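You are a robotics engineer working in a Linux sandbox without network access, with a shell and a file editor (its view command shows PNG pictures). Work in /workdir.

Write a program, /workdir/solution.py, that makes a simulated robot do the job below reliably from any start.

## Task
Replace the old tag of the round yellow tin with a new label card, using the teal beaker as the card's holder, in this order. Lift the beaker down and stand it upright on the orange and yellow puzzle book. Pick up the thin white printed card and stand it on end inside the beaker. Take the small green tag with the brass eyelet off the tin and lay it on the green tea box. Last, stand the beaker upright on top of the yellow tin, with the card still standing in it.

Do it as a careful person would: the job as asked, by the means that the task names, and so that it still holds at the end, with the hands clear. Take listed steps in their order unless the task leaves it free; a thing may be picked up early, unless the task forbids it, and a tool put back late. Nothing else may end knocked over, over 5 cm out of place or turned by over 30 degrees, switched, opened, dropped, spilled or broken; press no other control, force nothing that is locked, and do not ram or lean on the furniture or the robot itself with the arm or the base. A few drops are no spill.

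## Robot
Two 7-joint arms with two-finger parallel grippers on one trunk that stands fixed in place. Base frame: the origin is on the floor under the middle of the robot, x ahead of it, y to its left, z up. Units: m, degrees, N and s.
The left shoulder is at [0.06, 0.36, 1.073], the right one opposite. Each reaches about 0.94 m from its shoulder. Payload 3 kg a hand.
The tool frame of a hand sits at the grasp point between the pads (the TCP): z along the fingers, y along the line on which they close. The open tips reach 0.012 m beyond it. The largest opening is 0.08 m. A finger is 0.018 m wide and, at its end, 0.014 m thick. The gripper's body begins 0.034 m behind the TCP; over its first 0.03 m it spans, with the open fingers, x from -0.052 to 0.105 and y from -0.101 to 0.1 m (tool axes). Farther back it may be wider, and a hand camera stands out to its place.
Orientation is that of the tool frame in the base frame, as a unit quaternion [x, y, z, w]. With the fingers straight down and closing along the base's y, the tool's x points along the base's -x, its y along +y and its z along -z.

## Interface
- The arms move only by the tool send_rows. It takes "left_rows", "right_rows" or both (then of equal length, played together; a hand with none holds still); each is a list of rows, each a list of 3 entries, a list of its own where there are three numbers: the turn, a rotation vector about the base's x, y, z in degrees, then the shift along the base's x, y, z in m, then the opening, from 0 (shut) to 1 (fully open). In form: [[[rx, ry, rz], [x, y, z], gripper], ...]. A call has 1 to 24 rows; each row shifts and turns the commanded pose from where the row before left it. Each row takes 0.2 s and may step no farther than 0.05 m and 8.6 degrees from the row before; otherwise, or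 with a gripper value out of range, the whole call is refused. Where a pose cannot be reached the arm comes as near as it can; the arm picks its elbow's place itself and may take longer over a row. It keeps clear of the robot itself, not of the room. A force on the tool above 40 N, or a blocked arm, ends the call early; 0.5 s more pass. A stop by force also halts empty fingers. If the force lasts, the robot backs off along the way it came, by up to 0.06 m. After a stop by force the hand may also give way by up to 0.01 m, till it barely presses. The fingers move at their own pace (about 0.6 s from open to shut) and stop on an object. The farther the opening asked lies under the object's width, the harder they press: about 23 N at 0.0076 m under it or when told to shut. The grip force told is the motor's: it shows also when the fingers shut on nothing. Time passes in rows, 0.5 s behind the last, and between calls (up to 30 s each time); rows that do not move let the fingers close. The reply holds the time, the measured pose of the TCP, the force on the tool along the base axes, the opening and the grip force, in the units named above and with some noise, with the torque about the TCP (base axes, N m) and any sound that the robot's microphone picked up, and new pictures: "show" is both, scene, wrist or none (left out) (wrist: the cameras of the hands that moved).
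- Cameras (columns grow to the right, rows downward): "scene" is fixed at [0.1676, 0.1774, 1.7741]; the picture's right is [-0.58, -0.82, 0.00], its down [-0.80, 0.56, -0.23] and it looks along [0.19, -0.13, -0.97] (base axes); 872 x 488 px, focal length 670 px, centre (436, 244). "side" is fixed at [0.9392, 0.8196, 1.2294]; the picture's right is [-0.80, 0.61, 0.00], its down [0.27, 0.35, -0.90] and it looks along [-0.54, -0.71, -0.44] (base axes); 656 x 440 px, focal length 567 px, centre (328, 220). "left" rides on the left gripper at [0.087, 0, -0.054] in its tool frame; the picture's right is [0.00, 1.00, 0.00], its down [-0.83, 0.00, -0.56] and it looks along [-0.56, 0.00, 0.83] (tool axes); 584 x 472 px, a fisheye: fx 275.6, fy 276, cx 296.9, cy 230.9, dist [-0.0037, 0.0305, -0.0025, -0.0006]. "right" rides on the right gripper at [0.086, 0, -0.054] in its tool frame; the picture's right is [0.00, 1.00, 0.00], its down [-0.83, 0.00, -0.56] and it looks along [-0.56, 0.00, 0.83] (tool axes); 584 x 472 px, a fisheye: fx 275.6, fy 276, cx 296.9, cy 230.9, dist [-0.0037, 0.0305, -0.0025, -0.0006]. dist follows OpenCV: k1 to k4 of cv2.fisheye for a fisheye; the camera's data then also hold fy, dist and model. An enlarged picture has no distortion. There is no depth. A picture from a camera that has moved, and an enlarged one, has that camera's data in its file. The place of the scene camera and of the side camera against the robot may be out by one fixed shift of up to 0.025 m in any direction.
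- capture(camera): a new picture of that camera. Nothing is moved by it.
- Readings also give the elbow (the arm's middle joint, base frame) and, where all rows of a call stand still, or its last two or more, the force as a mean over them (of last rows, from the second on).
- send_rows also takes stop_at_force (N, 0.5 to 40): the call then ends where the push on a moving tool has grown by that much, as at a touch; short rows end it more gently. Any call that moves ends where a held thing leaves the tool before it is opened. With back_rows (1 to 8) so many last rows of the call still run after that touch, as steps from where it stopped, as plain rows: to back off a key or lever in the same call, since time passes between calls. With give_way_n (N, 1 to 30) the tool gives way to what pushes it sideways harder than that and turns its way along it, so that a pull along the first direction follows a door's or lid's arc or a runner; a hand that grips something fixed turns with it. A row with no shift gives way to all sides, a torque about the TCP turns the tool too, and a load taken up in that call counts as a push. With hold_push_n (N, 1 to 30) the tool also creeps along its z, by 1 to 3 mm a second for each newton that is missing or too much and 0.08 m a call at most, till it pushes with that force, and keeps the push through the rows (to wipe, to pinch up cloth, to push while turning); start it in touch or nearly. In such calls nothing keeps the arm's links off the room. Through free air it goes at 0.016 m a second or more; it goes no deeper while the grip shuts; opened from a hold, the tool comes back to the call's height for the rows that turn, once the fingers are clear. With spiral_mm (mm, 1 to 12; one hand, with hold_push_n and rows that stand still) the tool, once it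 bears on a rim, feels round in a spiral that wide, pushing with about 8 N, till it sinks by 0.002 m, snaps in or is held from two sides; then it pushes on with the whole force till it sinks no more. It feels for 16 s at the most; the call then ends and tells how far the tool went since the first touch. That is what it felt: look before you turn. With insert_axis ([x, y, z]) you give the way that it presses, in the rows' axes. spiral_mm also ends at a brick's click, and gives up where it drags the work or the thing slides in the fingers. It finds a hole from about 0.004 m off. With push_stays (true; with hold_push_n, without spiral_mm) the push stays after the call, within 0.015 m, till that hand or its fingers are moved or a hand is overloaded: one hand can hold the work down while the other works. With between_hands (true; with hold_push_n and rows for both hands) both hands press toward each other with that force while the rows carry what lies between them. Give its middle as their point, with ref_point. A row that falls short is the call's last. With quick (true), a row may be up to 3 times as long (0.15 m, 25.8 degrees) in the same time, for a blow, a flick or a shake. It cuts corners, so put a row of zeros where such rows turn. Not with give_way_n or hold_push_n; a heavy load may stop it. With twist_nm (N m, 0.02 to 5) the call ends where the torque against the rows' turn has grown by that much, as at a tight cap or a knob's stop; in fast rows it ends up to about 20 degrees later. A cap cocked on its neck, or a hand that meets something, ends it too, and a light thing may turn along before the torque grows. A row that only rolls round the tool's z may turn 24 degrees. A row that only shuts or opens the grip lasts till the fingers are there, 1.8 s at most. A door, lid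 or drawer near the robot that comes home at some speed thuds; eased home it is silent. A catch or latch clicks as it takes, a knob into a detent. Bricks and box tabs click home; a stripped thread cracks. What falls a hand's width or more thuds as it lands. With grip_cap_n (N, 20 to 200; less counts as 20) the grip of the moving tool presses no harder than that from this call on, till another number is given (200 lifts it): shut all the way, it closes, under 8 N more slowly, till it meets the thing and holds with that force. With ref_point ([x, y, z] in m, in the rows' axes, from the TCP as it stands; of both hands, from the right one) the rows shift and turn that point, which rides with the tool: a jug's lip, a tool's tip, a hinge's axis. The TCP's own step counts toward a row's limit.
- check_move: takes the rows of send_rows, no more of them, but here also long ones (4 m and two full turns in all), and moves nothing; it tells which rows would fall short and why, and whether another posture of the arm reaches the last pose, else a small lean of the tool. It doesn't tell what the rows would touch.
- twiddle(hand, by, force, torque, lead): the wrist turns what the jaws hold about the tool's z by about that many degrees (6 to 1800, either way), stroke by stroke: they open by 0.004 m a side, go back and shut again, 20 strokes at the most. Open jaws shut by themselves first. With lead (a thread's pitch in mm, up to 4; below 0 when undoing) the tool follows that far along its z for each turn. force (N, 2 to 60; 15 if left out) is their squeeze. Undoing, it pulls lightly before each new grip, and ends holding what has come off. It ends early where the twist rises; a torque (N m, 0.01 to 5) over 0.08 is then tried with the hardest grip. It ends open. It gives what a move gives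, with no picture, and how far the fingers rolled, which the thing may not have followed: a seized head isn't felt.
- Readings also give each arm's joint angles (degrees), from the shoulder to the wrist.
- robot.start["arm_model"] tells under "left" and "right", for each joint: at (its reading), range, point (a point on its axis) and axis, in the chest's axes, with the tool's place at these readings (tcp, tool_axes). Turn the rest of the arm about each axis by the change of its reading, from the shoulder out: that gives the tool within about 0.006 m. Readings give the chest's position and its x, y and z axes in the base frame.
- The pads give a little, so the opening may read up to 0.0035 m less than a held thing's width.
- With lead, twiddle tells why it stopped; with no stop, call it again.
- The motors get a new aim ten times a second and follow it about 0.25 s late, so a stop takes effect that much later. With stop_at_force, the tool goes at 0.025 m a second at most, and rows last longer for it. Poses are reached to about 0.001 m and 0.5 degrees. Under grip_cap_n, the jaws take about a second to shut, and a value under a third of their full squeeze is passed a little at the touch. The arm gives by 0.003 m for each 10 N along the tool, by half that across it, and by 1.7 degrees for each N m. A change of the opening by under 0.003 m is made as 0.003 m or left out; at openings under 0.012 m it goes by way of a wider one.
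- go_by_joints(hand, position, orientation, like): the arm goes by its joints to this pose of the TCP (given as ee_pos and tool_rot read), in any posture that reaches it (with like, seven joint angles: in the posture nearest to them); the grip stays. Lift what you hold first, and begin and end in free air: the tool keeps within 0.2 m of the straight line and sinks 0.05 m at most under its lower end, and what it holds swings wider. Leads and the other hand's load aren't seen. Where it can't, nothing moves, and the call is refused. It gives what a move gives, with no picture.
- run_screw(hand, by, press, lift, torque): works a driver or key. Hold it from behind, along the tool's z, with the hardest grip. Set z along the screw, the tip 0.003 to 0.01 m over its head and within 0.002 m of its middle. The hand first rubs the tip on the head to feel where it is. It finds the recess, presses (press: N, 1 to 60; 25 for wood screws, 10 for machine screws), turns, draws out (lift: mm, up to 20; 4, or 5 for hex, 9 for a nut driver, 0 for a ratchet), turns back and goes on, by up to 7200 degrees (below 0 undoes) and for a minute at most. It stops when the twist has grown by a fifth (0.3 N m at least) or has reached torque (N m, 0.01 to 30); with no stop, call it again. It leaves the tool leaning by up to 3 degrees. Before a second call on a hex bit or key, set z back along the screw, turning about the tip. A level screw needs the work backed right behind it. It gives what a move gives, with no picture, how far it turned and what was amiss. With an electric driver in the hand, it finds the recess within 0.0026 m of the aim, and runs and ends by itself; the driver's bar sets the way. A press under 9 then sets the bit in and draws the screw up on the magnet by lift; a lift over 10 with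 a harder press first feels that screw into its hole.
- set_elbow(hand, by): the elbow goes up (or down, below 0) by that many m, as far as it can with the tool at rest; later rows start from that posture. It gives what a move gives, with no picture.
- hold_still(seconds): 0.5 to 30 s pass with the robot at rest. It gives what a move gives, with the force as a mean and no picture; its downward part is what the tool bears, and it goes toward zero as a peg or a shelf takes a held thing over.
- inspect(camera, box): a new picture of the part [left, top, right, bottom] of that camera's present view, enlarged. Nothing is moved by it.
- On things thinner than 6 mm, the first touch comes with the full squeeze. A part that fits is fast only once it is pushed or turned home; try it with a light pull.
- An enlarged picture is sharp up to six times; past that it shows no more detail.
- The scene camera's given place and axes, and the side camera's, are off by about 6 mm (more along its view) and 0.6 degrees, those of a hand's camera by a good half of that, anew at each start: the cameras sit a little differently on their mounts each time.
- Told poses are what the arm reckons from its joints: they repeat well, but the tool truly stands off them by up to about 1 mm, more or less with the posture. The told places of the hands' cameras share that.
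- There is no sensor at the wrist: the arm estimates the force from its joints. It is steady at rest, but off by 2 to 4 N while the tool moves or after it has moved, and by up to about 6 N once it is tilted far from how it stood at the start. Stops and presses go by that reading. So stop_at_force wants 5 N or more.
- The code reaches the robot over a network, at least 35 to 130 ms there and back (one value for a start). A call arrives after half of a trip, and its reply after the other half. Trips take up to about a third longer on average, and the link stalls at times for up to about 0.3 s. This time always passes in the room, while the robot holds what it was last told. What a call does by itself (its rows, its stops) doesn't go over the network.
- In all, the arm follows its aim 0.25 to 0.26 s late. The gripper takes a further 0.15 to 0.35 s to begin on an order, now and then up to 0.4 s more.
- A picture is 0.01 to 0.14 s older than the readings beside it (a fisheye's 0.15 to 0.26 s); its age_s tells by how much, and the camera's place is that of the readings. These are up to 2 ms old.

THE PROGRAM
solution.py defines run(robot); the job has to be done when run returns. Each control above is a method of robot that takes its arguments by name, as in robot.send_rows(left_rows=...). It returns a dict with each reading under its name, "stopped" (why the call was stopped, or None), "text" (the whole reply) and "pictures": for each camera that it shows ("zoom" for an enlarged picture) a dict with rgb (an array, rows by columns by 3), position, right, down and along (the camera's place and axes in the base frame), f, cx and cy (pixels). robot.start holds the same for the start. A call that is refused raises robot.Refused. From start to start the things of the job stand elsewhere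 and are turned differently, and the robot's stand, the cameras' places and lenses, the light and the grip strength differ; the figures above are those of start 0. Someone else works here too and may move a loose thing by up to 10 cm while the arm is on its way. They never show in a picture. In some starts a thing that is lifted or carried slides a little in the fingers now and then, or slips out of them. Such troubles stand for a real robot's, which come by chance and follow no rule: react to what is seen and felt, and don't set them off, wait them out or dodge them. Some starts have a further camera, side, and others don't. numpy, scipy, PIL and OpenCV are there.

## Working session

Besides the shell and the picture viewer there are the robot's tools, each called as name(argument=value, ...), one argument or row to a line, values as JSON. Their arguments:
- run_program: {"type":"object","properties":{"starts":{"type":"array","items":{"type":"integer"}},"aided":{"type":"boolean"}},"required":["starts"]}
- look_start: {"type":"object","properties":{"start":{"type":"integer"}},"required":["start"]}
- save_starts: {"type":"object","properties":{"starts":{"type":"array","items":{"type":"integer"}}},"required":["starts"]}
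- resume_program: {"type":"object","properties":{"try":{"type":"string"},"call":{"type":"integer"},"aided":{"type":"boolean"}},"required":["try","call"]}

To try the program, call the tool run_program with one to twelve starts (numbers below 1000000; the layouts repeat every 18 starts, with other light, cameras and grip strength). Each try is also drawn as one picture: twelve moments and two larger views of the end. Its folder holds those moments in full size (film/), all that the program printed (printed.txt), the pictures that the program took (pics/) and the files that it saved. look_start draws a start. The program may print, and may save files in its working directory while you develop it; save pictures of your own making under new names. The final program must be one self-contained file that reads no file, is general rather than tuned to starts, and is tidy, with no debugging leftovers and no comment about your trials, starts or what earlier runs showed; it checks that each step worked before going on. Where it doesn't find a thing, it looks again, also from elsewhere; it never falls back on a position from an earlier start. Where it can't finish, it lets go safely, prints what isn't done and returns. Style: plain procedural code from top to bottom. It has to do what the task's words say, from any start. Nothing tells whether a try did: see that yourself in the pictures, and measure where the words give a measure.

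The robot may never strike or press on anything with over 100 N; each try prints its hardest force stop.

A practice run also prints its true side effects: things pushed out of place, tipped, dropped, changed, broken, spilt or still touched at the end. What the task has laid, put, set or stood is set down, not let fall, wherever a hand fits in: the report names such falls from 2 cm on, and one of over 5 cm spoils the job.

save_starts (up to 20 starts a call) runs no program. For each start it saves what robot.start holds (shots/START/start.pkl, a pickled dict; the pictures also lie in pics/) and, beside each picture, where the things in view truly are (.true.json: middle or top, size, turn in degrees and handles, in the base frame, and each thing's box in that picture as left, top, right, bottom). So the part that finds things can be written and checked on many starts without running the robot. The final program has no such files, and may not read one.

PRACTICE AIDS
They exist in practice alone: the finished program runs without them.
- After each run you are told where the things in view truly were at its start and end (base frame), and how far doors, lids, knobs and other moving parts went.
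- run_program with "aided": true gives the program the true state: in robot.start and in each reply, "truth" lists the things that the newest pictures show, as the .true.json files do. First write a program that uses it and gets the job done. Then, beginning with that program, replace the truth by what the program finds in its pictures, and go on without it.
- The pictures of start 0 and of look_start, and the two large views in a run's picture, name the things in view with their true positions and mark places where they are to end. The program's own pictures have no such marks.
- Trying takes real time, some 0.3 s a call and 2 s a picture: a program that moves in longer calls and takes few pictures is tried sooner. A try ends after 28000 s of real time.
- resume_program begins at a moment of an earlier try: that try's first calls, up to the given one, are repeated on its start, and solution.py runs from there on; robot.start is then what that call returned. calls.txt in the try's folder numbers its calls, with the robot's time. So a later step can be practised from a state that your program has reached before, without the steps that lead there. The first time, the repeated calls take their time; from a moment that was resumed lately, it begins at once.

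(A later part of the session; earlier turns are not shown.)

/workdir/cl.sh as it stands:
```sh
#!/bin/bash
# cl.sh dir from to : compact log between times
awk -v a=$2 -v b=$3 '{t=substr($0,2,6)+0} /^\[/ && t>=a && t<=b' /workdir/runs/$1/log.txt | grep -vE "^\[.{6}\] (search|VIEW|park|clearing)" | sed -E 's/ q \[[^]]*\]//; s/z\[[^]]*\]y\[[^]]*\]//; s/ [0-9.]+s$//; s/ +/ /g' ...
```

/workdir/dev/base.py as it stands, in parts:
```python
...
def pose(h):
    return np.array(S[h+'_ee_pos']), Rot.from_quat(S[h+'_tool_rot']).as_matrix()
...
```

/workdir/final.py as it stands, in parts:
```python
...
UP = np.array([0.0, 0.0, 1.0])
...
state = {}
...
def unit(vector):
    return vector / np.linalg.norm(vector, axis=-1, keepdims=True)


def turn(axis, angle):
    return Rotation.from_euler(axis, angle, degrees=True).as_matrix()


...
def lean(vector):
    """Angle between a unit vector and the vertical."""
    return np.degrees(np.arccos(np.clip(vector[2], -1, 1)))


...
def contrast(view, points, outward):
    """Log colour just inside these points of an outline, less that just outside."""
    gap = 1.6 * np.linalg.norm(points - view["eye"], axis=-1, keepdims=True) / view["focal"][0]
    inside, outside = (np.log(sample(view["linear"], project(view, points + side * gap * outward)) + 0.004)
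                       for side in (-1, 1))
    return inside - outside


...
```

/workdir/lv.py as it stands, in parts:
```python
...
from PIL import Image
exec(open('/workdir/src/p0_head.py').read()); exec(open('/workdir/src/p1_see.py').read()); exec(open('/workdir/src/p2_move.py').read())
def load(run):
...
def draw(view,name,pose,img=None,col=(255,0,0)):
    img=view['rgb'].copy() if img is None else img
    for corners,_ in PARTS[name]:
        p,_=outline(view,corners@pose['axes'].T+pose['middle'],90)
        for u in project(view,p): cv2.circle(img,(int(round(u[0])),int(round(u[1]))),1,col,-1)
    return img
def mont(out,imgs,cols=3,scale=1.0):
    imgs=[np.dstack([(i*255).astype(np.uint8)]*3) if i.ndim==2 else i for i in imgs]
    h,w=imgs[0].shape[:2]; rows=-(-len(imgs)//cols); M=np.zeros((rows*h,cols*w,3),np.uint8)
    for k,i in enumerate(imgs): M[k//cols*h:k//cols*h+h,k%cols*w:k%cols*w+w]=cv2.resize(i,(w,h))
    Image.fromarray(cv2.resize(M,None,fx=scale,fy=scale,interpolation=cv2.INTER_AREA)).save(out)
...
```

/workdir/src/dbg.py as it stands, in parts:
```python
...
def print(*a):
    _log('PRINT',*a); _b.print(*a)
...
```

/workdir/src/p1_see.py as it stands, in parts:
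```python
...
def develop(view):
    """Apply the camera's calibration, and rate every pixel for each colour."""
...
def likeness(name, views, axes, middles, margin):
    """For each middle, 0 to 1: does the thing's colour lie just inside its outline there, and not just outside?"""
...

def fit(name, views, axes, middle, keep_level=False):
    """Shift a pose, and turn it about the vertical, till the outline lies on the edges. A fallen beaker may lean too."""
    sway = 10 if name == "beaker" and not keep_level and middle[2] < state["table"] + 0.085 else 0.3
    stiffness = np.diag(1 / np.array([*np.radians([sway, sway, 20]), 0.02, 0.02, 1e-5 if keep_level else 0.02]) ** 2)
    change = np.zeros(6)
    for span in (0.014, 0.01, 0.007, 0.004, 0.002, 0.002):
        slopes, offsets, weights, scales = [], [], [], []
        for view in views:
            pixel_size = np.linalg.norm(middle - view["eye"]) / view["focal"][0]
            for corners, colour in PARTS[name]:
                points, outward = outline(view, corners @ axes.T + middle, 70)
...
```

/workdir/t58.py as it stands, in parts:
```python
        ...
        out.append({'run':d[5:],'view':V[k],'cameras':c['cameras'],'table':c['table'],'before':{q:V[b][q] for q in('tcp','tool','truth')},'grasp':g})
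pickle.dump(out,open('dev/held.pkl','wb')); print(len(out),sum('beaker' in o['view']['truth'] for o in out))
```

```bash
cd /workdir && cat > t59.py <<'EOF'
from lv import *
import lv,sys
D=pickle.load(open('dev/held.pkl','rb'))
src=open('src/p1_see.py').read()
src=src.replace('def fit(name, views, axes, middle, keep_level=False):','def fit(name, views, axes, middle, keep_level=False, sway=None):').replace('    sway = 10 if','    sway = sway or 10 if')
exec(src,lv.__dict__)
ims=[];E=[]
for o in D:
    v=o['view']; state['cameras']=o['cameras']; state['table']=o['table']+10
    tb=o['before']['truth'].get('beaker'); t=v['truth'].get('beaker')
    if not t or not tb or tb['tilt']>5: continue
    v=develop(dict(v)); ax0=o['before']['tool']
    middle=v['tcp']+v['tool']@ax0.T@(np.array(tb['centre'])-o['grasp']); axes=v['tool']@ax0.T
    p=lv.fit('beaker',[v],axes,middle,sway=10)
    p=lv.fit('beaker',[v],p['axes'],p['middle'],sway=10)
    slid=(np.array(t['centre'])-middle)@v['tool']*1000; err=(p['middle']-t['centre'])@v['tool']*1000
    E.append([*err,lean(p['axes'][:,2])-t['tilt']])
    if np.linalg.norm(slid)>4 or np.linalg.norm(err)>3 or abs(E[-1][3])>2.5:
        print(o['run'],v['t'],'slid',np.round(slid,1),'tilt',t['tilt'],'| err',np.round(err,1),'lean %.1f s %.2f'%(lean(p['axes'][:,2]),p['score']))
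        ims.append(draw(v,'beaker',p)[80:420,150:440])
E=np.array(E); print(len(E),E.mean(0),E.std(0))
mont('v/a.png',ims[:18],cols=6,scale=0.8)
EOF
python t59.py
```

```text
022_start0 132.4 slid [ 0.8  0.2 -0.3] tilt 0 | err [0.5 0.8 8.3] lean 5.7 s 0.81
022_start0 271.0 slid [ 0.   0.4 -0.2] tilt 0 | err [ 1.4  1.  -4.5] lean 0.6 s 1.00
022_start6 131.4 slid [ 0.3 -0.5  0.3] tilt 0 | err [ 0.1  1.1 -4.3] lean 0.7 s 0.98
022_start6 274.7 slid [ 0.4  1.6 -0. ] tilt 0 | err [ 1.3  0.4 -5. ] lean 1.1 s 1.00
024_start4 138.1 slid [-0.8  0.9 -0.2] tilt 0 | err [1.8 0.1 3.7] lean 2.6 s 0.84
024_start4 277.8 slid [-0.2  1.1 -0.6] tilt 0 | err [ 0.   0.2 -4.9] lean 0.8 s 0.95
025_start10 137.8 slid [ 0.2  0.2 -0.4] tilt 0 | err [ 0.5  0.5 -3.8] lean 1.1 s 0.99
025_start10 281.6 slid [ 0.2  0.2 -0.6] tilt 0 | err [ 0.7  1.  -4.4] lean 0.8 s 1.00
025_start13 199.2 slid [-0.3 -0.3  0.3] tilt 0 | err [ 0.2  1.8 10.1] lean 5.5 s 0.71
025_start13 336.2 slid [ 0.5  1.8 -0.8] tilt 0 | err [ 0.8  1.1 -4. ] lean 0.9 s 0.99
025_start16 209.2 slid [-0.7  0.4  0. ] tilt 0 | err [ 1.7  0.6 -4.5] lean 0.8 s 0.91
025_start16 345.1 slid [ 0.3  1.7 -0.6] tilt 1 | err [ 1.3 -0.3 -3.6] lean 1.2 s 1.00
026_start15 68.0 slid [0.5 2.2 0.4] tilt 0 | err [-0.7 -0.3 -5.2] lean 0.7 s 1.00
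026_start15 266.0 slid [-0.9  1.6 -0. ] tilt 0 | err [ 0.1 -0.3 -5.7] lean 0.5 s 1.00
026_start6 65.3 slid [-0.1 -0.8 -0.2] tilt 0 | err [ 0.2  0.8 -5.1] lean 1.0 s 0.98
026_start6 266.7 slid [ 0.1  1.  -0.4] tilt 0 | err [ 1.   1.2 -5. ] lean 1.2 s 1.00
027_start6 69.2 slid [0.9 0.  0.7] tilt 0 | err [ 0.   1.  -5.3] lean 1.1 s 0.99
027_start6 451.1 slid [0.4 1.1 0.2] tilt 0 | err [ 1.5  0.1 -5.8] lean 1.3 s 1.00
028_start4 64.6 slid [ 0.  -0.5  0.7] tilt 0 | err [-0.2 -0.2 -5.2] lean 0.4 s 0.94
028_start4 466.9 slid [-0.  -0.3  0. ] tilt 0 | err [ 0.6  0.3 -5. ] lean 0.4 s 0.95
032_start60 74.4 slid [ 0.1 -0.6 -0.2] tilt 0 | err [-0.   1.7 -3.4] lean 0.4 s 1.00
032_start60 220.5 slid [-0.9  0.6  0.8] tilt 1 | err [ 0.5  1.6 -5.7] lean 0.3 s 1.00
032_start61 209.3 slid [0.1 0.4 0.4] tilt 0 | err [ 1.   1.  -4.6] lean 0.7 s 1.00
032_start62 79.4 slid [ 0.2  0.9 -0.3] tilt 0 | err [0.8 0.4 5.5] lean 4.5 s 0.89
032_start62 218.9 slid [ 0.3  0.2 -0.5] tilt 0 | err [ 1.7  1.3 -3.7] lean 0.8 s 1.00
032_start63 74.3 slid [-0.5  1.4 -0. ] tilt 0 | err [ 1.4  0.6 -4.7] lean 0.7 s 1.00
032_start63 276.3 slid [0.5 1.  0. ] tilt 0 | err [ 0.9 -0.6 -5.4] lean 0.8 s 1.00
032_start64 72.2 slid [-0.3  1.1  0.1] tilt 1 | err [ 0.4  1.4 -3.7] lean 1.2 s 0.98
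032_start64 214.7 slid [ 0.4  1.3 -0. ] tilt 0 | err [ 0.6  1.3 -4.4] lean 0.7 s 1.00
032_start65 75.1 slid [-0.7 -0.7 -0.6] tilt 0 | err [ 1.9  0.6 -3.1] lean 0.6 s 0.86
032_start65 220.4 slid [-0.1 -0.3  0.2] tilt 0 | err [ 1.5  0.6 -4.2] lean 0.3 s 1.00
033_start0 343.3 slid [-0.6 -0.2 -0.7] tilt 0 | err [ 1.3  0.7 -5.3] lean 1.5 s 1.00
033_start0 346.0 slid [-0.8  0.3 -0.2] tilt 0 | err [ 1.3  0.1 -5.2] lean 0.7 s 1.00
033_start1 119.0 slid [0.2 0.  0.3] tilt 0 | err [ 1.6 -0.  -2.8] lean 0.4 s 0.92
033_start1 277.8 slid [-1.1  0.6  0.3] tilt 1 | err [ 1.8  0.5 -4.4] lean 0.8 s 1.00
033_start1 280.2 slid [-1.   0.4  0.3] tilt 0 | err [ 1.9  0.5 -4.6] lean 0.6 s 1.00
033_start3 78.5 slid [ 5.2 -2.  12.2] tilt 1 | err [ 0.9  1.6 -3.3] lean 0.7 s 0.80
033_start3 81.4 slid [ 4.9 -1.9 11.7] tilt 1 | err [ 1.8  1.6 -3.7] lean 1.3 s 0.91
033_start3 315.0 slid [ 0.1  0.  -0.3] tilt 0 | err [ 1.7  0.6 -4.2] lean 0.7 s 0.98
033_start3 317.7 slid [-0.7 -0.6  0.4] tilt 0 | err [ 1.7  1.  -4.9] lean 1.0 s 1.00
034_start0 71.8 slid [0.2 0.3 0.2] tilt 0 | err [ 0.9  0.6 -3.4] lean 0.7 s 0.99
034_start0 74.7 slid [0.  0.4 0.6] tilt 0 | err [ 0.8  0.5 -3.8] lean 0.8 s 1.00
034_start0 260.8 slid [-0.4 -0.1 -0.4] tilt 0 | err [ 0.8  0.4 -5. ] lean 1.4 s 1.00
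034_start0 263.4 slid [-0.8 -0.8 -0. ] tilt 0 | err [ 1.2  1.1 -4.6] lean 0.5 s 1.00
034_start2 83.5 slid [ 0.1 -0.1 -0.3] tilt 1 | err [ 0.3  0.5 -3.9] lean 1.8 s 1.00
034_start2 270.3 slid [-0.3  0.1 -0.6] tilt 0 | err [ 1.2 -0.1 -4.5] lean 0.8 s 0.99
034_start2 273.0 slid [ 0.  -0.8 -0.1] tilt 0 | err [ 1.2  0.6 -5.2] lean 0.7 s 1.00
034_start4 72.9 slid [-0.4  0.9  0.1] tilt 0 | err [ 0.1  0.3 -4.1] lean 0.4 s 0.86
034_start4 75.7 slid [ 0.1  1.  -0. ] tilt 0 | err [-0.3 -0.1 -5.2] lean 0.2 s 0.93
034_start4 255.8 slid [0.8 0.1 0.3] tilt 0 | err [ 0.2  0.7 -3.6] lean 0.2 s 0.87
034_start4 258.4 slid [ 0.7 -0.3 -0.1] tilt 0 | err [ 0.3  1.1 -3.5] lean 0.0 s 0.89
034_start7 81.0 slid [-0.1  1.2 -0.4] tilt 1 | err [ 1.9 -0.5 -4.1] lean 1.3 s 0.98
034_start7 84.2 slid [-0.3  2.  -0.8] tilt 1 | err [ 2.  -1.4  3.5] lean 5.2 s 0.92
034_start7 343.3 slid [ 0.1 -1.3 -0.7] tilt 0 | err [ 1.   1.3 -3.9] lean 0.7 s 1.00
034_start9 73.9 slid [ 4.1  2.1 12.3] tilt 2 | err [ 1.1  0.8 -0.4] lean 0.8 s 0.96
034_start9 76.8 slid [ 4.   2.3 12.1] tilt 1 | err [ 0.9  1.1 -2. ] lean 1.8 s 0.90
034_start9 271.8 slid [ 0.2  2.1 -0.1] tilt 0 | err [ 1.   0.5 -4.9] lean 0.6 s 1.00
036_start1 900.0 slid [0.1 0.7 0.1] tilt 0 | err [ 2.  -0.2 -2.3] lean 0.4 s 0.93
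036_start1 1042.2 slid [-0.9  0.7 -0.1] tilt 0 | err [ 2.1  0.6 -4. ] lean 0.6 s 1.00
036_start10 73.5 slid [-0.2 -0.3 -0. ] tilt 0 | err [ 0.9  0.3 -4.2] lean 1.1 s 0.99
036_start10 585.1 slid [ 0.1  0.1 -0.2] tilt 0 | err [ 1.   0.4 -5.3] lean 0.7 s 1.00
036_start3 73.7 slid [ 0.4 -1.6 -0.3] tilt 0 | err [ 1.3  1.  -4.3] lean 1.1 s 0.93
036_start3 607.8 slid [0.4 0.3 0.2] tilt 0 | err [ 1.5  1.2 -4.8] lean 0.7 s 0.99
036_start6 73.6 slid [-0.  -0.6  1.1] tilt 0 | err [ 0.6  0.2 -5.6] lean 1.1 s 0.98
036_start6 650.4 slid [-1.  -0.4 -0.1] tilt 0 | err [ 1.3  0.6 -4.8] lean 1.0 s 1.00
038_start1 612.3 slid [ 497.6  536.8 -119.8] tilt 0 | err [-496.3 -535.4  117.6] lean 0.5 s 0.92
038_start1 752.4 slid [-0.1  1.2  0.1] tilt 0 | err [ 1.8  0.4 -4.9] lean 0.6 s 1.00
038_start2 74.8 slid [ 0.6  0.1 -0.1] tilt 0 | err [-0.2  0.3 -4.4] lean 1.0 s 0.99
038_start2 575.0 slid [ 0.4  0.3 -0.2] tilt 0 | err [ 0.8  0.2 -4.9] lean 1.2 s 1.00
038_start6 75.8 slid [ 0.5 -0.8  0.6] tilt 0 | err [ 0.6  1.2 -4.7] lean 0.7 s 0.98
038_start6 557.9 slid [-1.1  1.1  0.6] tilt 0 | err [ 1.6  0.  -5.9] lean 1.0 s 1.00
038_start9 75.7 slid [ 4.   1.9 11.8] tilt 2 | err [ 0.9  1.3 -2.1] lean 2.1 s 0.85
038_start9 579.6 slid [-0.5  1.  -1. ] tilt 0 | err [ 1.9  0.6 -5. ] lean 0.7 s 0.99
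040_start100 74.1 slid [-0.3  0.7  0.3] tilt 0 | err [ 1.2  0.4 -3.9] lean 0.7 s 0.99
040_start100 282.2 slid [-0.8  0.6 -0.2] tilt 0 | err [ 1.9  0.6 -4.1] lean 0.9 s 1.00
051_start0 72.4 slid [ 0.2  1.8 -0.4] tilt 0 | err [ 1.5  0.1 -2.9] lean 0.9 s 1.00
051_start0 273.0 slid [-0.6  0.3 -0.2] tilt 0 | err [ 1.3  1.2 -3.9] lean 0.5 s 1.00
051_start1 286.6 slid [-0.4 -1.4  0.7] tilt 0 | err [ 1.7  0.4 -5.2] lean 0.8 s 1.00
051_start10 73.5 slid [-0.   0.3  0.8] tilt 0 | err [ 0.9  0.8 -5.1] lean 1.0 s 0.97
051_start11 393.7 slid [ 0.5 -0.2 -0. ] tilt 0 | err [-0.2  0.4 -3.9] lean 0.8 s 1.00
051_start2 74.8 slid [-0.4  0.4  0.4] tilt 0 | err [ 0.4  0.5 -4.9] lean 1.7 s 0.96
051_start2 286.2 slid [-0.5  1.1 -0.2] tilt 0 | err [ 1.1  0.4 -5.2] lean 0.8 s 1.00
051_start3 75.4 slid [-0.5 -0.1  0.2] tilt 0 | err [ 2.3  1.4 -4.2] lean 0.6 s 0.89
051_start4 73.4 slid [-0.9  0.3  0.4] tilt 0 | err [ 0.6 -0.1 -4.5] lean 0.2 s 0.94
051_start5 71.8 slid [ 9.1  4.8 24.1] tilt 5 | err [ 1.4 -0.2  0.8] lean 4.9 s 0.76
051_start5 405.6 slid [-0.3  1.2 -0.2] tilt 0 | err [ 1.6 -0.6 -4.6] lean 0.4 s 1.00
051_start6 75.2 slid [ 0.1 -0.9  0.5] tilt 0 | err [ 0.8  0.6 -4.4] lean 0.5 s 0.99
051_start7 73.2 slid [-0.4 -0.7  0.7] tilt 0 | err [ 1.2  1.3 -4. ] lean 0.8 s 0.95
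051_start7 290.0 slid [0.7 0.4 0.3] tilt 0 | err [ 0.7  0.8 -4.1] lean 0.7 s 1.00
051_start8 79.9 slid [ 0.6  0.7 -1. ] tilt 1 | err [1.5 0.1 4.3] lean 4.1 s 0.75
051_start8 293.7 slid [ 0.2  0.  -0.4] tilt 0 | err [ 1.6  0.8 -4.1] lean 0.9 s 1.00
051_start9 73.1 slid [ 0.2  0.4 -0.4] tilt 0 | err [ 1.1  0.8 -3.7] lean 0.2 s 0.91
051_start9 273.7 slid [-0.4  1.5  0.3] tilt 0 | err [ 1.1  1.1 -5.4] lean 0.5 s 1.00
052_start10 450.0 slid [ 0.4 -0.6 -0.4] tilt 0 | err [ 1.2  0.4 -5.4] lean 0.9 s 1.00
052_start11 73.4 slid [-0.3  1.3  0.3] tilt 0 | err [ 0.6  0.1 -3.3] lean 0.2 s 0.95
052_start12 74.9 slid [0.7 0.1 0.4] tilt 0 | err [ 0.6  0.6 -3.7] lean 0.4 s 0.96
052_start13 354.0 slid [0.3 0.5 0.5] tilt 0 | err [ 0.3  1.5 -4.4] lean 0.8 s 0.98
052_start14 392.8 slid [-0.3  0.1  0.2] tilt 0 | err [ 1.4  0.8 -4.6] lean 0.2 s 1.00
052_start15 73.4 slid [ 0.8  1.7 -0.1] tilt 0 | err [-0.7  0.4 -4.7] lean 0.7 s 1.00
052_start15 286.6 slid [ 1.2  0.8 -0.2] tilt 6 | err [-0.3  0.9 -5.7] lean 6.3 s 1.00
052_start16 79.2 slid [-0.1  1.2  1. ] tilt 0 | err [ 1.3  1.  -4.6] lean 0.6 s 0.96
052_start16 288.6 slid [1.  0.2 0.2] tilt 0 | err [ 1.1 -0.1 -4.1] lean 0.6 s 1.00
052_start17 76.6 slid [ 0.6 -0.4  0.6] tilt 1 | err [ 0.8  1.  -4.2] lean 0.6 s 0.89
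052_start17 349.3 slid [-0.5  0.6  0.3] tilt 1 | err [ 1.3  1.4 -5. ] lean 1.1 s 0.99
052_start6 76.1 slid [ 0.6 -0.6  0.5] tilt 1 | err [ 0.2  0.7 -5.1] lean 1.4 s 0.98
052_start7 73.6 slid [-0.  -0.6 -0.2] tilt 0 | err [ 1.1  1.4 -3.4] lean 1.1 s 0.92
052_start7 292.5 slid [0.3 2.  0. ] tilt 1 | err [ 1.4  0.5 -5. ] lean 0.3 s 1.00
052_start8 80.1 slid [-0.8  0.1 -0. ] tilt 0 | err [1.5 0.9 4.1] lean 4.7 s 0.76
052_start8 302.8 slid [-0.5 -0.6  0.4] tilt 1 | err [ 1.1  0.9 -4.7] lean 0.6 s 1.00
052_start9 139.0 slid [-6.8 -0.5 17. ] tilt 14 | err [  4.4   3.3 -21.7] lean 7.8 s 0.52
052_start9 277.2 slid [-3.3  0.3 17. ] tilt 11 | err [ 1.7  0.3 -4.3] lean 10.0 s 0.96
121 [-3.08218576 -3.78908705 -2.68200167  0.7250877 ] [45.02725342 48.53367724 11.4107332   1.2026389 ]
```

View /workdir/v/a.png

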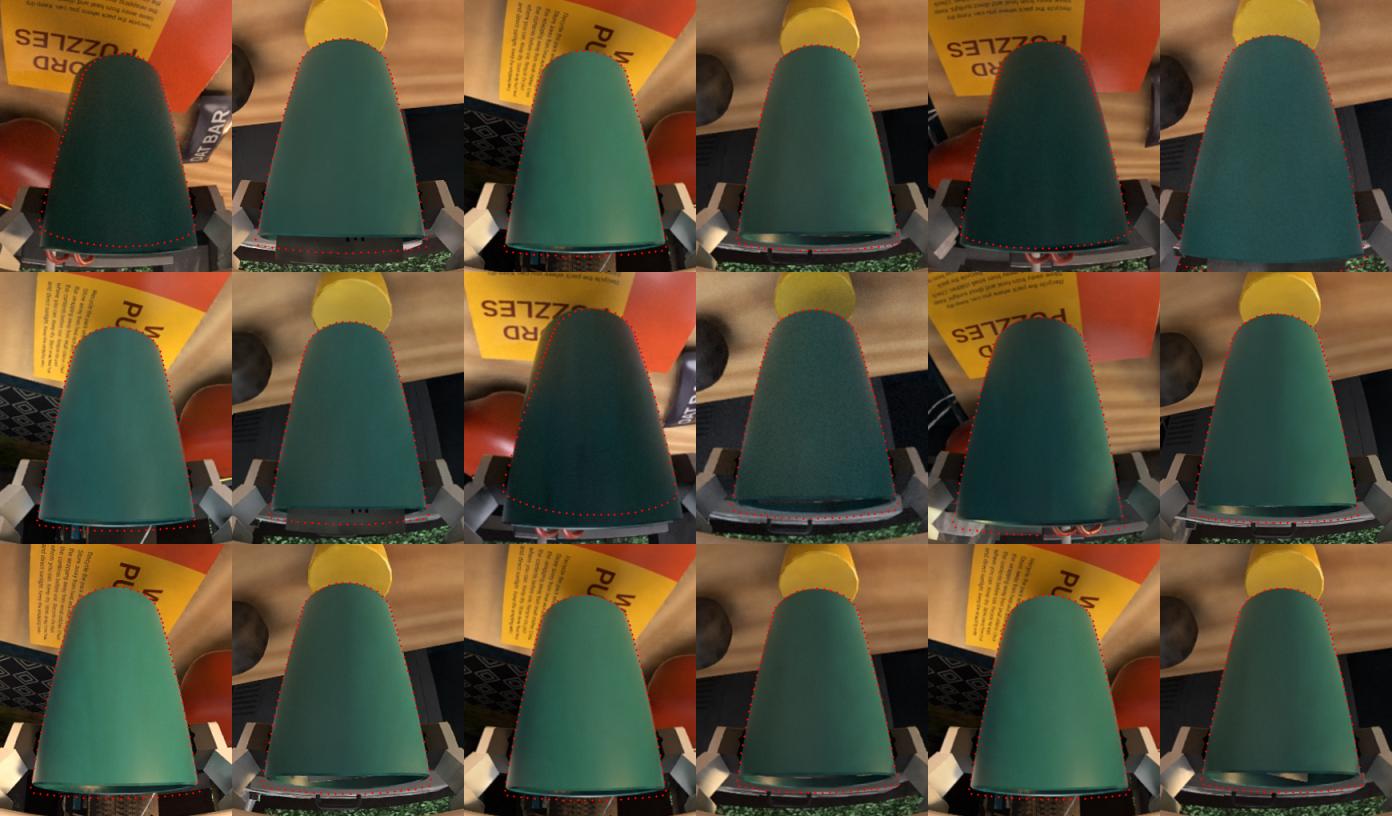

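```bash
cd /workdir && cat > t60.py <<'EOF'
from lv import *
import lv,sys,time
D=pickle.load(open('dev/held.pkl','rb'))
FOOT=float(sys.argv[1]) if len(sys.argv)>1 else 0.0288
def beaker_in_fingers(view, held):
    axis, tcp, tool = held["axes"][:, 2], view["tcp"], view["tool"]
    near = unit(np.cross(np.cross(axis, (view["eye"] - tcp) @ tool), axis))
    ring = Rotation.from_rotvec(np.outer(np.linspace(-55, 55, 16), axis), degrees=True).apply(near)
    sides = Rotation.from_rotvec(np.outer([-68]*8+[68]*8, axis), degrees=True).apply(near)
    h=np.tile(np.linspace(-0.04,0.03,8),2)[:,None]
    points = held["middle"] + np.vstack([FOOT * ring - 0.0495 * axis, 0.0348 * ring + 0.05 * axis, sides*(0.0318+0.06*h)+h*axis])
    outward = np.vstack([np.repeat([-axis, axis], 16, axis=0),sides])
    best = np.array([0.0, 0.0, 0.012, 0.0])
    for steps in ((0.001, 0.001, 0.001, 1.0), ):
        tries = best + np.mgrid[-3:4,-1:2, -15:21, -30:31].reshape(4, -1).T * steps
        swings = turn("y", tries[:, 3:])
        shifts = tries[:, :1] * near + tries[:, 1:2]*[0,1,0] - tries[:, 2:3] * axis
        seen = contrast(view, (points + shifts[:, None]) @ swings.transpose(0, 2, 1) @ tool.T + tcp, outward @ swings.transpose(0, 2, 1) @ tool.T)
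        scores = np.tanh(np.linalg.norm(seen, axis=2) / 2).mean(axis=1)
        k = scores.argmax(); best = tries[k]
    return {"axes": swings[k] @ held["axes"], "middle": swings[k] @ (held["middle"] + shifts[k]), "score": scores[k], 'best':best}
ims=[];E=[]
for o in D:
    v=o['view']; state['cameras']=o['cameras']; state['table']=o['table']+10
    tb=o['before']['truth'].get('beaker'); t=v['truth'].get('beaker')
    if not t or not tb or tb['tilt']>5: continue
    v=develop(dict(v)); ax0=o['before']['tool']
    held={'axes':ax0.T,'middle':ax0.T@(np.array(tb['centre'])-o['grasp'])}
    t0=time.time(); q=beaker_in_fingers(v,held); t0=time.time()-t0
    p={'axes':v['tool']@q['axes'],'middle':v['tool']@q['middle']+v['tcp'],'score':q['score']}
    middle=v['tcp']+v['tool']@held['middle']
    slid=(np.array(t['centre'])-middle)@v['tool']*1000; err=(p['middle']-t['centre'])@v['tool']*1000
    if abs(slid).max()>100: continue
    E.append([*err,lean(p['axes'][:,2])-t['tilt']])
    if np.linalg.norm(slid)>4 or np.linalg.norm(err)>4 or abs(E[-1][3])>3.5:
        print(o['run'],v['t'],'slid',np.round(slid,1),'tilt',t['tilt'],'| err',np.round(err,1),'lean %.1f s %.2f'%(lean(p['axes'][:,2]),p['score']),np.round(q['best'],3))
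        ims.append(draw(v,'beaker',p)[80:420,150:440])
E=np.array(E); print(len(E),E.mean(0),E.std(0),t0)
mont('v/a.png',ims[:18],cols=6,scale=0.8)
EOF
python t60.py | tail -40; ./cl.sh 052_start15 215 300 330 | grep -E "survey|locate|first|take"
```

```text
027_start6 69.2 slid [0.9 0.  0.7] tilt 0 | err [-0.   0.9 -4.2] lean 0.3 s 0.70 [ 0.002  0.001 -0.003  0.   ]
032_start61 71.3 slid [0.7 0.2 0.1] tilt 0 | err [-0.7  0.8 -1. ] lean 3.8 s 0.57 [-2.e-03  1.e-03 -1.e-03  4.e+00]
033_start1 280.2 slid [-1.   0.4  0.3] tilt 0 | err [ 1.9  0.6 -3.8] lean 0.5 s 0.63 [ 0.002  0.001 -0.003  0.   ]
033_start3 78.5 slid [ 5.2 -2.  12.2] tilt 1 | err [ 1.   2.  -1.7] lean 0.8 s 0.60 [ 0.003  0.     0.012 -1.   ]
033_start3 81.4 slid [ 4.9 -1.9 11.7] tilt 1 | err [ 1.5  1.9 -0.2] lean 0.7 s 0.59 [0.002 0.    0.013 0.   ]
034_start9 73.9 slid [ 4.1  2.1 12.3] tilt 2 | err [ 6.6 -1.1 -8.4] lean 8.0 s 0.40 [3.e-03 1.e-03 8.e-03 8.e+00]
034_start9 76.8 slid [ 4.   2.3 12.1] tilt 1 | err [ 6.7 -1.3 -8.1] lean 7.8 s 0.46 [3.e-03 1.e-03 8.e-03 8.e+00]
036_start6 73.6 slid [-0.  -0.6  1.1] tilt 0 | err [ 0.9  0.6 -4.6] lean 0.3 s 0.67 [ 0.002  0.    -0.003  0.   ]
038_start1 752.4 slid [-0.1  1.2  0.1] tilt 0 | err [ 1.5 -0.1 -3.8] lean 0.6 s 0.63 [ 0.002  0.001 -0.003  1.   ]
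038_start6 557.9 slid [-1.1  1.1  0.6] tilt 0 | err [ 1.7 -0.2 -4. ] lean 1.6 s 0.63 [ 3.e-03  1.e-03 -3.e-03 -2.e+00]
038_start9 75.7 slid [ 4.   1.9 11.8] tilt 2 | err [10.6 -2.9 -5.4] lean 18.0 s 0.45 [-3.0e-03 -1.0e-03  1.2e-02  1.8e+01]
040_start100 74.1 slid [-0.3  0.7  0.3] tilt 0 | err [ 1.2  0.3 -3.8] lean 0.4 s 0.65 [ 0.002  0.001 -0.003  0.   ]
051_start1 286.6 slid [-0.4 -1.4  0.7] tilt 0 | err [ 0.8  0.4 -4. ] lean 1.3 s 0.61 [ 0.001 -0.001 -0.003  1.   ]
051_start5 71.8 slid [ 9.1  4.8 24.1] tilt 5 | err [  6.6  -4.8 -20. ] lean 14.9 s 0.45 [2.0e-03 0.0e+00 1.1e-02 1.5e+01]
052_start15 73.4 slid [ 0.8  1.7 -0.1] tilt 0 | err [-0.8 -0.8 -0.9] lean 4.2 s 0.53 [-2.e-03  1.e-03 -1.e-03  4.e+00]
052_start16 288.6 slid [1.  0.2 0.2] tilt 0 | err [-0.7  0.9 -3.3] lean 4.5 s 0.66 [-1.e-03  1.e-03 -3.e-03  4.e+00]
052_start8 302.8 slid [-0.5 -0.6  0.4] tilt 1 | err [ 1.1  0.6 -4.2] lean 1.3 s 0.54 [ 0.003  0.    -0.003 -1.   ]
052_start9 139.0 slid [-6.8 -0.5 17. ] tilt 14 | err [ 4.2  1.5 -2.1] lean 12.2 s 0.45 [ 2.0e-03  1.0e-03  1.4e-02 -1.1e+01]
052_start9 277.2 slid [-3.3  0.3 17. ] tilt 11 | err [ 1.6 -0.2 -3.1] lean 10.4 s 0.48 [ 3.0e-03  0.0e+00  1.3e-02 -1.1e+01]
120 [ 0.73618298  0.26996734 -2.22262368  1.38401464] [1.66953434 0.9091153  2.24884172 2.02658627] 0.9765486717224121
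[ 242.6] survey 1 -> None table 0.6300 book [ 0.3725 -0.3261 0.6345] yaw -82.0 lean 0.0 s 0.63 | tin [0.744 0.1493 0.655 ] yaw -1.5 lean 0.0 s 0.96 | tea box [0.48 0.344 0.6675] yaw 89.7 lean 0.0 s 0.69 | beaker [ 0.3992 -0.2647 0.6872] yaw -1.2 lean 0.0 s 0.81 | tag [0.4815 0.3451 0.7067] yaw -0.1 lean 0.0 s 0.86
[ 242.6] first_reachable . beaker 25 -> plan left cost 0.14 (0, 20) 0 
[ 271.9] locate beaker . None -> True [ 0.4046 -0.266 0.6865] yaw -1.7 lean 4.8 s 0.89 TRUE err [ 4.6 -3. -1.5]
[ 274.6] locate beaker . None -> True [ 0.4035 -0.2656 0.6887] yaw -1.3 lean 5.7 s 0.89 TRUE err [ 3.5 -2.6 0.7]
[ 279.9] take_hold left beaker -> None 
[ 286.6] locate tin . -> True [0.7463 0.151 0.6568] yaw -0.0 lean 0.0 s 1.00 TRUE err [ 1.3 -0. 1.8]
[ 296.6] locate beaker . 0.7312646428669961 -> True [0.7351 0.1506 0.7313] yaw -0.3 lean 0.0 s 0.94 TRUE err [0.1 0.6 1.3]
[ 296.6] locate tin . 0.6567632114104794 -> True [0.7471 0.1514 0.6568] yaw -0.4 lean 0.0 s 0.45 TRUE err [2.1 0.4 1.8]
[ 296.6] locate beaker . 0.7312654371971503 -> True [0.7351 0.1506 0.7313] yaw -0.3 lean 0.0 s 0.94 TRUE err [0.1 0.6 1.3]
```

View /workdir/v/a.png

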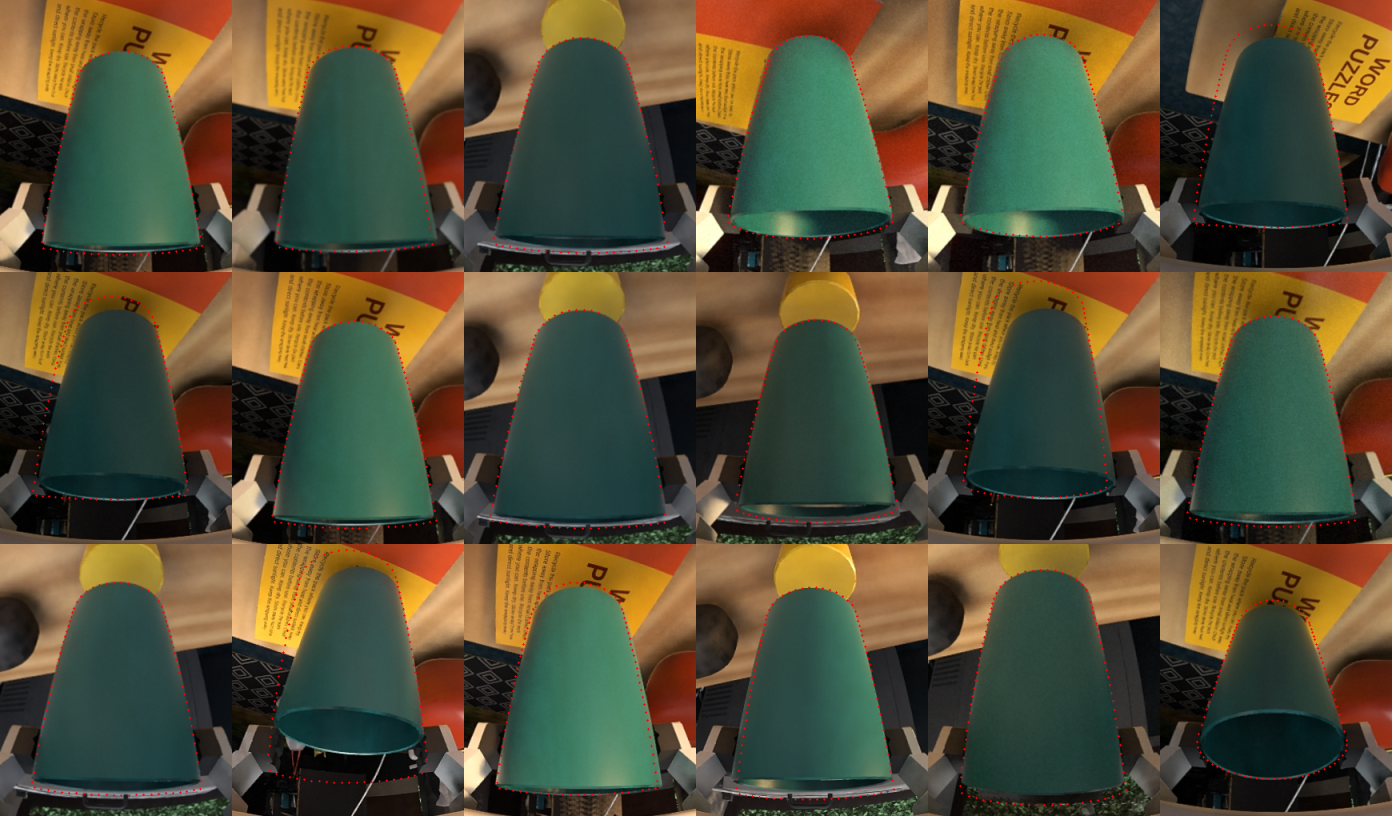

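```bash
cd /workdir && cat > t61.py <<'EOF'
from lv import *
import lv,sys,time
D=pickle.load(open('dev/held.pkl','rb'))
src=open('src/p1_see.py').read()
src=src.replace('def fit(name, views, axes, middle, keep_level=False):','def fit(name, views, axes, middle, keep_level=False, sway=None):').replace('    sway = 10 if','    sway = sway or 10 if')
exec(src,lv.__dict__)
def beaker_in_fingers(view, held):
    tcp, tool = view["tcp"], view["tool"]
    poses = []
    for drop, swing in product((0, 0.015, 0.03), (0, 14, -14, 28, -28)):
        swung = tool @ turn("y", swing)
        poses.append(lv.fit("beaker", [view], swung @ held["axes"], tcp + swung @ (held["middle"] - drop * UP @ tool), sway=10))
    return max(poses, key=lambda pose: pose["score"]), poses[0]
ims=[];E=[];R=[]
for o in D:
    v=o['view']; state['cameras']=o['cameras']; state['table']=o['table']+10
    tb=o['before']['truth'].get('beaker'); t=v['truth'].get('beaker')
    if not t or not tb or tb['tilt']>5: continue
    v=develop(dict(v)); ax0=o['before']['tool']
    held={'axes':ax0.T,'middle':ax0.T@(np.array(tb['centre'])-o['grasp'])}
    t0=time.time(); p,p0=beaker_in_fingers(v,held); t0=time.time()-t0
    middle=v['tcp']+v['tool']@held['middle']
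    slid=(np.array(t['centre'])-middle)@v['tool']*1000; err=(p['middle']-t['centre'])@v['tool']*1000
    if abs(slid).max()>100: continue
    s0=likeness('beaker',[v],v['tool']@held['axes'],middle[None],0.002)[0]
    foot=lambda a,m: m-0.05*a[:,2]
    d=(foot(p['axes'],p['middle'])-foot(v['tool']@held['axes'],middle))*1000
    E.append([*err,lean(p['axes'][:,2])-t['tilt']])
    if np.linalg.norm(slid)>4 or np.linalg.norm(d)>6 or t['tilt']>3:
        print(o['run'],v['t'],'tin' if v['tcp'][0]>0.6 else 'book','slid',np.round(slid),'tilt',t['tilt'],'| err',np.round(err),'lean %.1f s %.2f  s0 %.2f'%(lean(p['axes'][:,2]),p['score'],s0),'foot',np.round(d))
        ims.append(draw(v,'beaker',p)[80:420,150:440])
    R.append((v['tcp'][0]>0.6,s0,p['score'],np.linalg.norm(d)))
E=np.array(E); print(len(E),E.mean(0),E.std(0),t0)
R=np.array(R); print('tin s',np.sort(R[R[:,0]>0,2])[:5],'s0',np.sort(R[R[:,0]>0,1])[:8])
mont('v/a.png',ims[:18],cols=6,scale=0.8)
EOF
python t61.py | tail -40
```

```text
022_start0 132.4 book slid [ 1.  0. -0.] tilt 0 | err [ 0.  1. 13.] lean 6.2 s 0.83  s0 0.70 foot [  7.   5. -12.]
022_start6 274.7 tin slid [ 0.  2. -0.] tilt 0 | err [ 1.  0. -5.] lean 1.0 s 1.00  s0 0.68 foot [-4.  3.  4.]
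024_start4 138.1 book slid [-1.  1. -0.] tilt 0 | err [ 2. -0. 15.] lean 5.8 s 0.95  s0 0.79 foot [  9.   1. -14.]
025_start13 199.2 book slid [-0. -0.  0.] tilt 0 | err [-1.  2. 27.] lean 7.5 s 0.71  s0 0.52 foot [ 16.   7. -25.]
026_start6 266.7 tin slid [ 0.  1. -0.] tilt 0 | err [ 1.  1. -5.] lean 1.8 s 1.00  s0 0.71 foot [-4.  2.  5.]
027_start6 451.1 tin slid [0. 1. 0.] tilt 0 | err [ 2.  0. -6.] lean 1.2 s 1.00  s0 0.71 foot [-4.  3.  4.]
032_start62 79.4 book slid [ 0.  1. -0.] tilt 0 | err [ 0.  0. 10.] lean 5.3 s 0.93  s0 0.77 foot [ 7.  1. -9.]
033_start0 76.7 book slid [-0.  1. -0.] tilt 0 | err [1. 1. 6.] lean 3.8 s 1.00  s0 0.83 foot [ 5. -2. -6.]
033_start0 343.3 tin slid [-1. -0. -1.] tilt 0 | err [ 1.  1. -5.] lean 1.3 s 1.00  s0 1.00 foot [-3.  1.  5.]
033_start3 78.5 book slid [ 5. -2. 12.] tilt 1 | err [1. 2. 1.] lean 2.1 s 0.82  s0 0.74 foot [ -0.  -1. -15.]
033_start3 81.4 book slid [ 5. -2. 12.] tilt 1 | err [ 2.  1. -2.] lean 1.6 s 0.93  s0 0.56 foot [ -2.   1. -12.]
034_start2 273.0 tin slid [ 0. -1. -0.] tilt 0 | err [ 1.  1. -5.] lean 0.7 s 1.00  s0 1.00 foot [-4.  1.  5.]
034_start7 84.2 book slid [-0.  2. -1.] tilt 1 | err [ 2. -2.  8.] lean 5.1 s 0.96  s0 0.88 foot [ 5. -1. -7.]
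034_start9 73.9 book slid [ 4.  2. 12.] tilt 2 | err [1. 1. 1.] lean 0.9 s 0.98  s0 0.50 foot [  4.   1. -15.]
034_start9 76.8 book slid [ 4.  2. 12.] tilt 1 | err [2. 1. 2.] lean 3.1 s 0.97  s0 0.36 foot [  5.   1. -15.]
038_start1 72.5 book slid [-0.  0. -1.] tilt 1 | err [ 3.  1. 10.] lean 8.0 s 0.94  s0 0.91 foot [ 2. -7. -9.]
038_start9 75.7 book slid [ 4.  2. 12.] tilt 2 | err [ 1.  1. -2.] lean 2.4 s 0.84  s0 0.40 foot [  4.   3. -11.]
051_start1 75.0 book slid [ 0. -1. -0.] tilt 0 | err [3. 0. 5.] lean 5.3 s 0.99  s0 0.92 foot [-1. -4. -5.]
051_start5 71.8 book slid [ 9.  5. 24.] tilt 5 | err [ 1. -0.  0.] lean 4.9 s 0.78  s0 0.35 foot [  7.   6. -26.]
051_start8 79.9 book slid [ 1.  1. -1.] tilt 1 | err [-0. -1. 17.] lean 6.8 s 0.88  s0 0.73 foot [ 11.  -1. -15.]
052_start10 450.0 tin slid [ 0. -1. -0.] tilt 0 | err [ 1.  0. -5.] lean 0.8 s 1.00  s0 1.00 foot [-4.  1.  5.]
052_start15 286.6 tin slid [ 1.  1. -0.] tilt 6 | err [-0.  1. -6.] lean 6.3 s 1.00  s0 0.71 foot [-3.  3.  5.]
052_start8 80.1 book slid [-1.  0. -0.] tilt 0 | err [ 1.  0. 20.] lean 11.5 s 0.91  s0 0.65 foot [ 16.  -0. -18.]
052_start9 139.0 book slid [-7. -0. 17.] tilt 14 | err [-1.  1. 10.] lean 15.7 s 0.72  s0 0.32 foot [ 15. -25. -21.]
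052_start9 277.2 tin slid [-3.  0. 17.] tilt 11 | err [ 2.  0. -2.] lean 10.9 s 0.98  s0 0.32 foot [ 16.  -3. -12.]
120 [ 1.15129685  0.58520555 -1.55110931  1.41120042] [0.78521861 0.57239577 5.4544345  1.87979004] 0.10760927200317383
tin s [0.94979066 0.95238096 0.95238096 0.95238096 0.98241764] s0 [0.32200468 0.34459564 0.41107798 0.41763511 0.45263544 0.53092945
 0.62895697 0.67760354]
```

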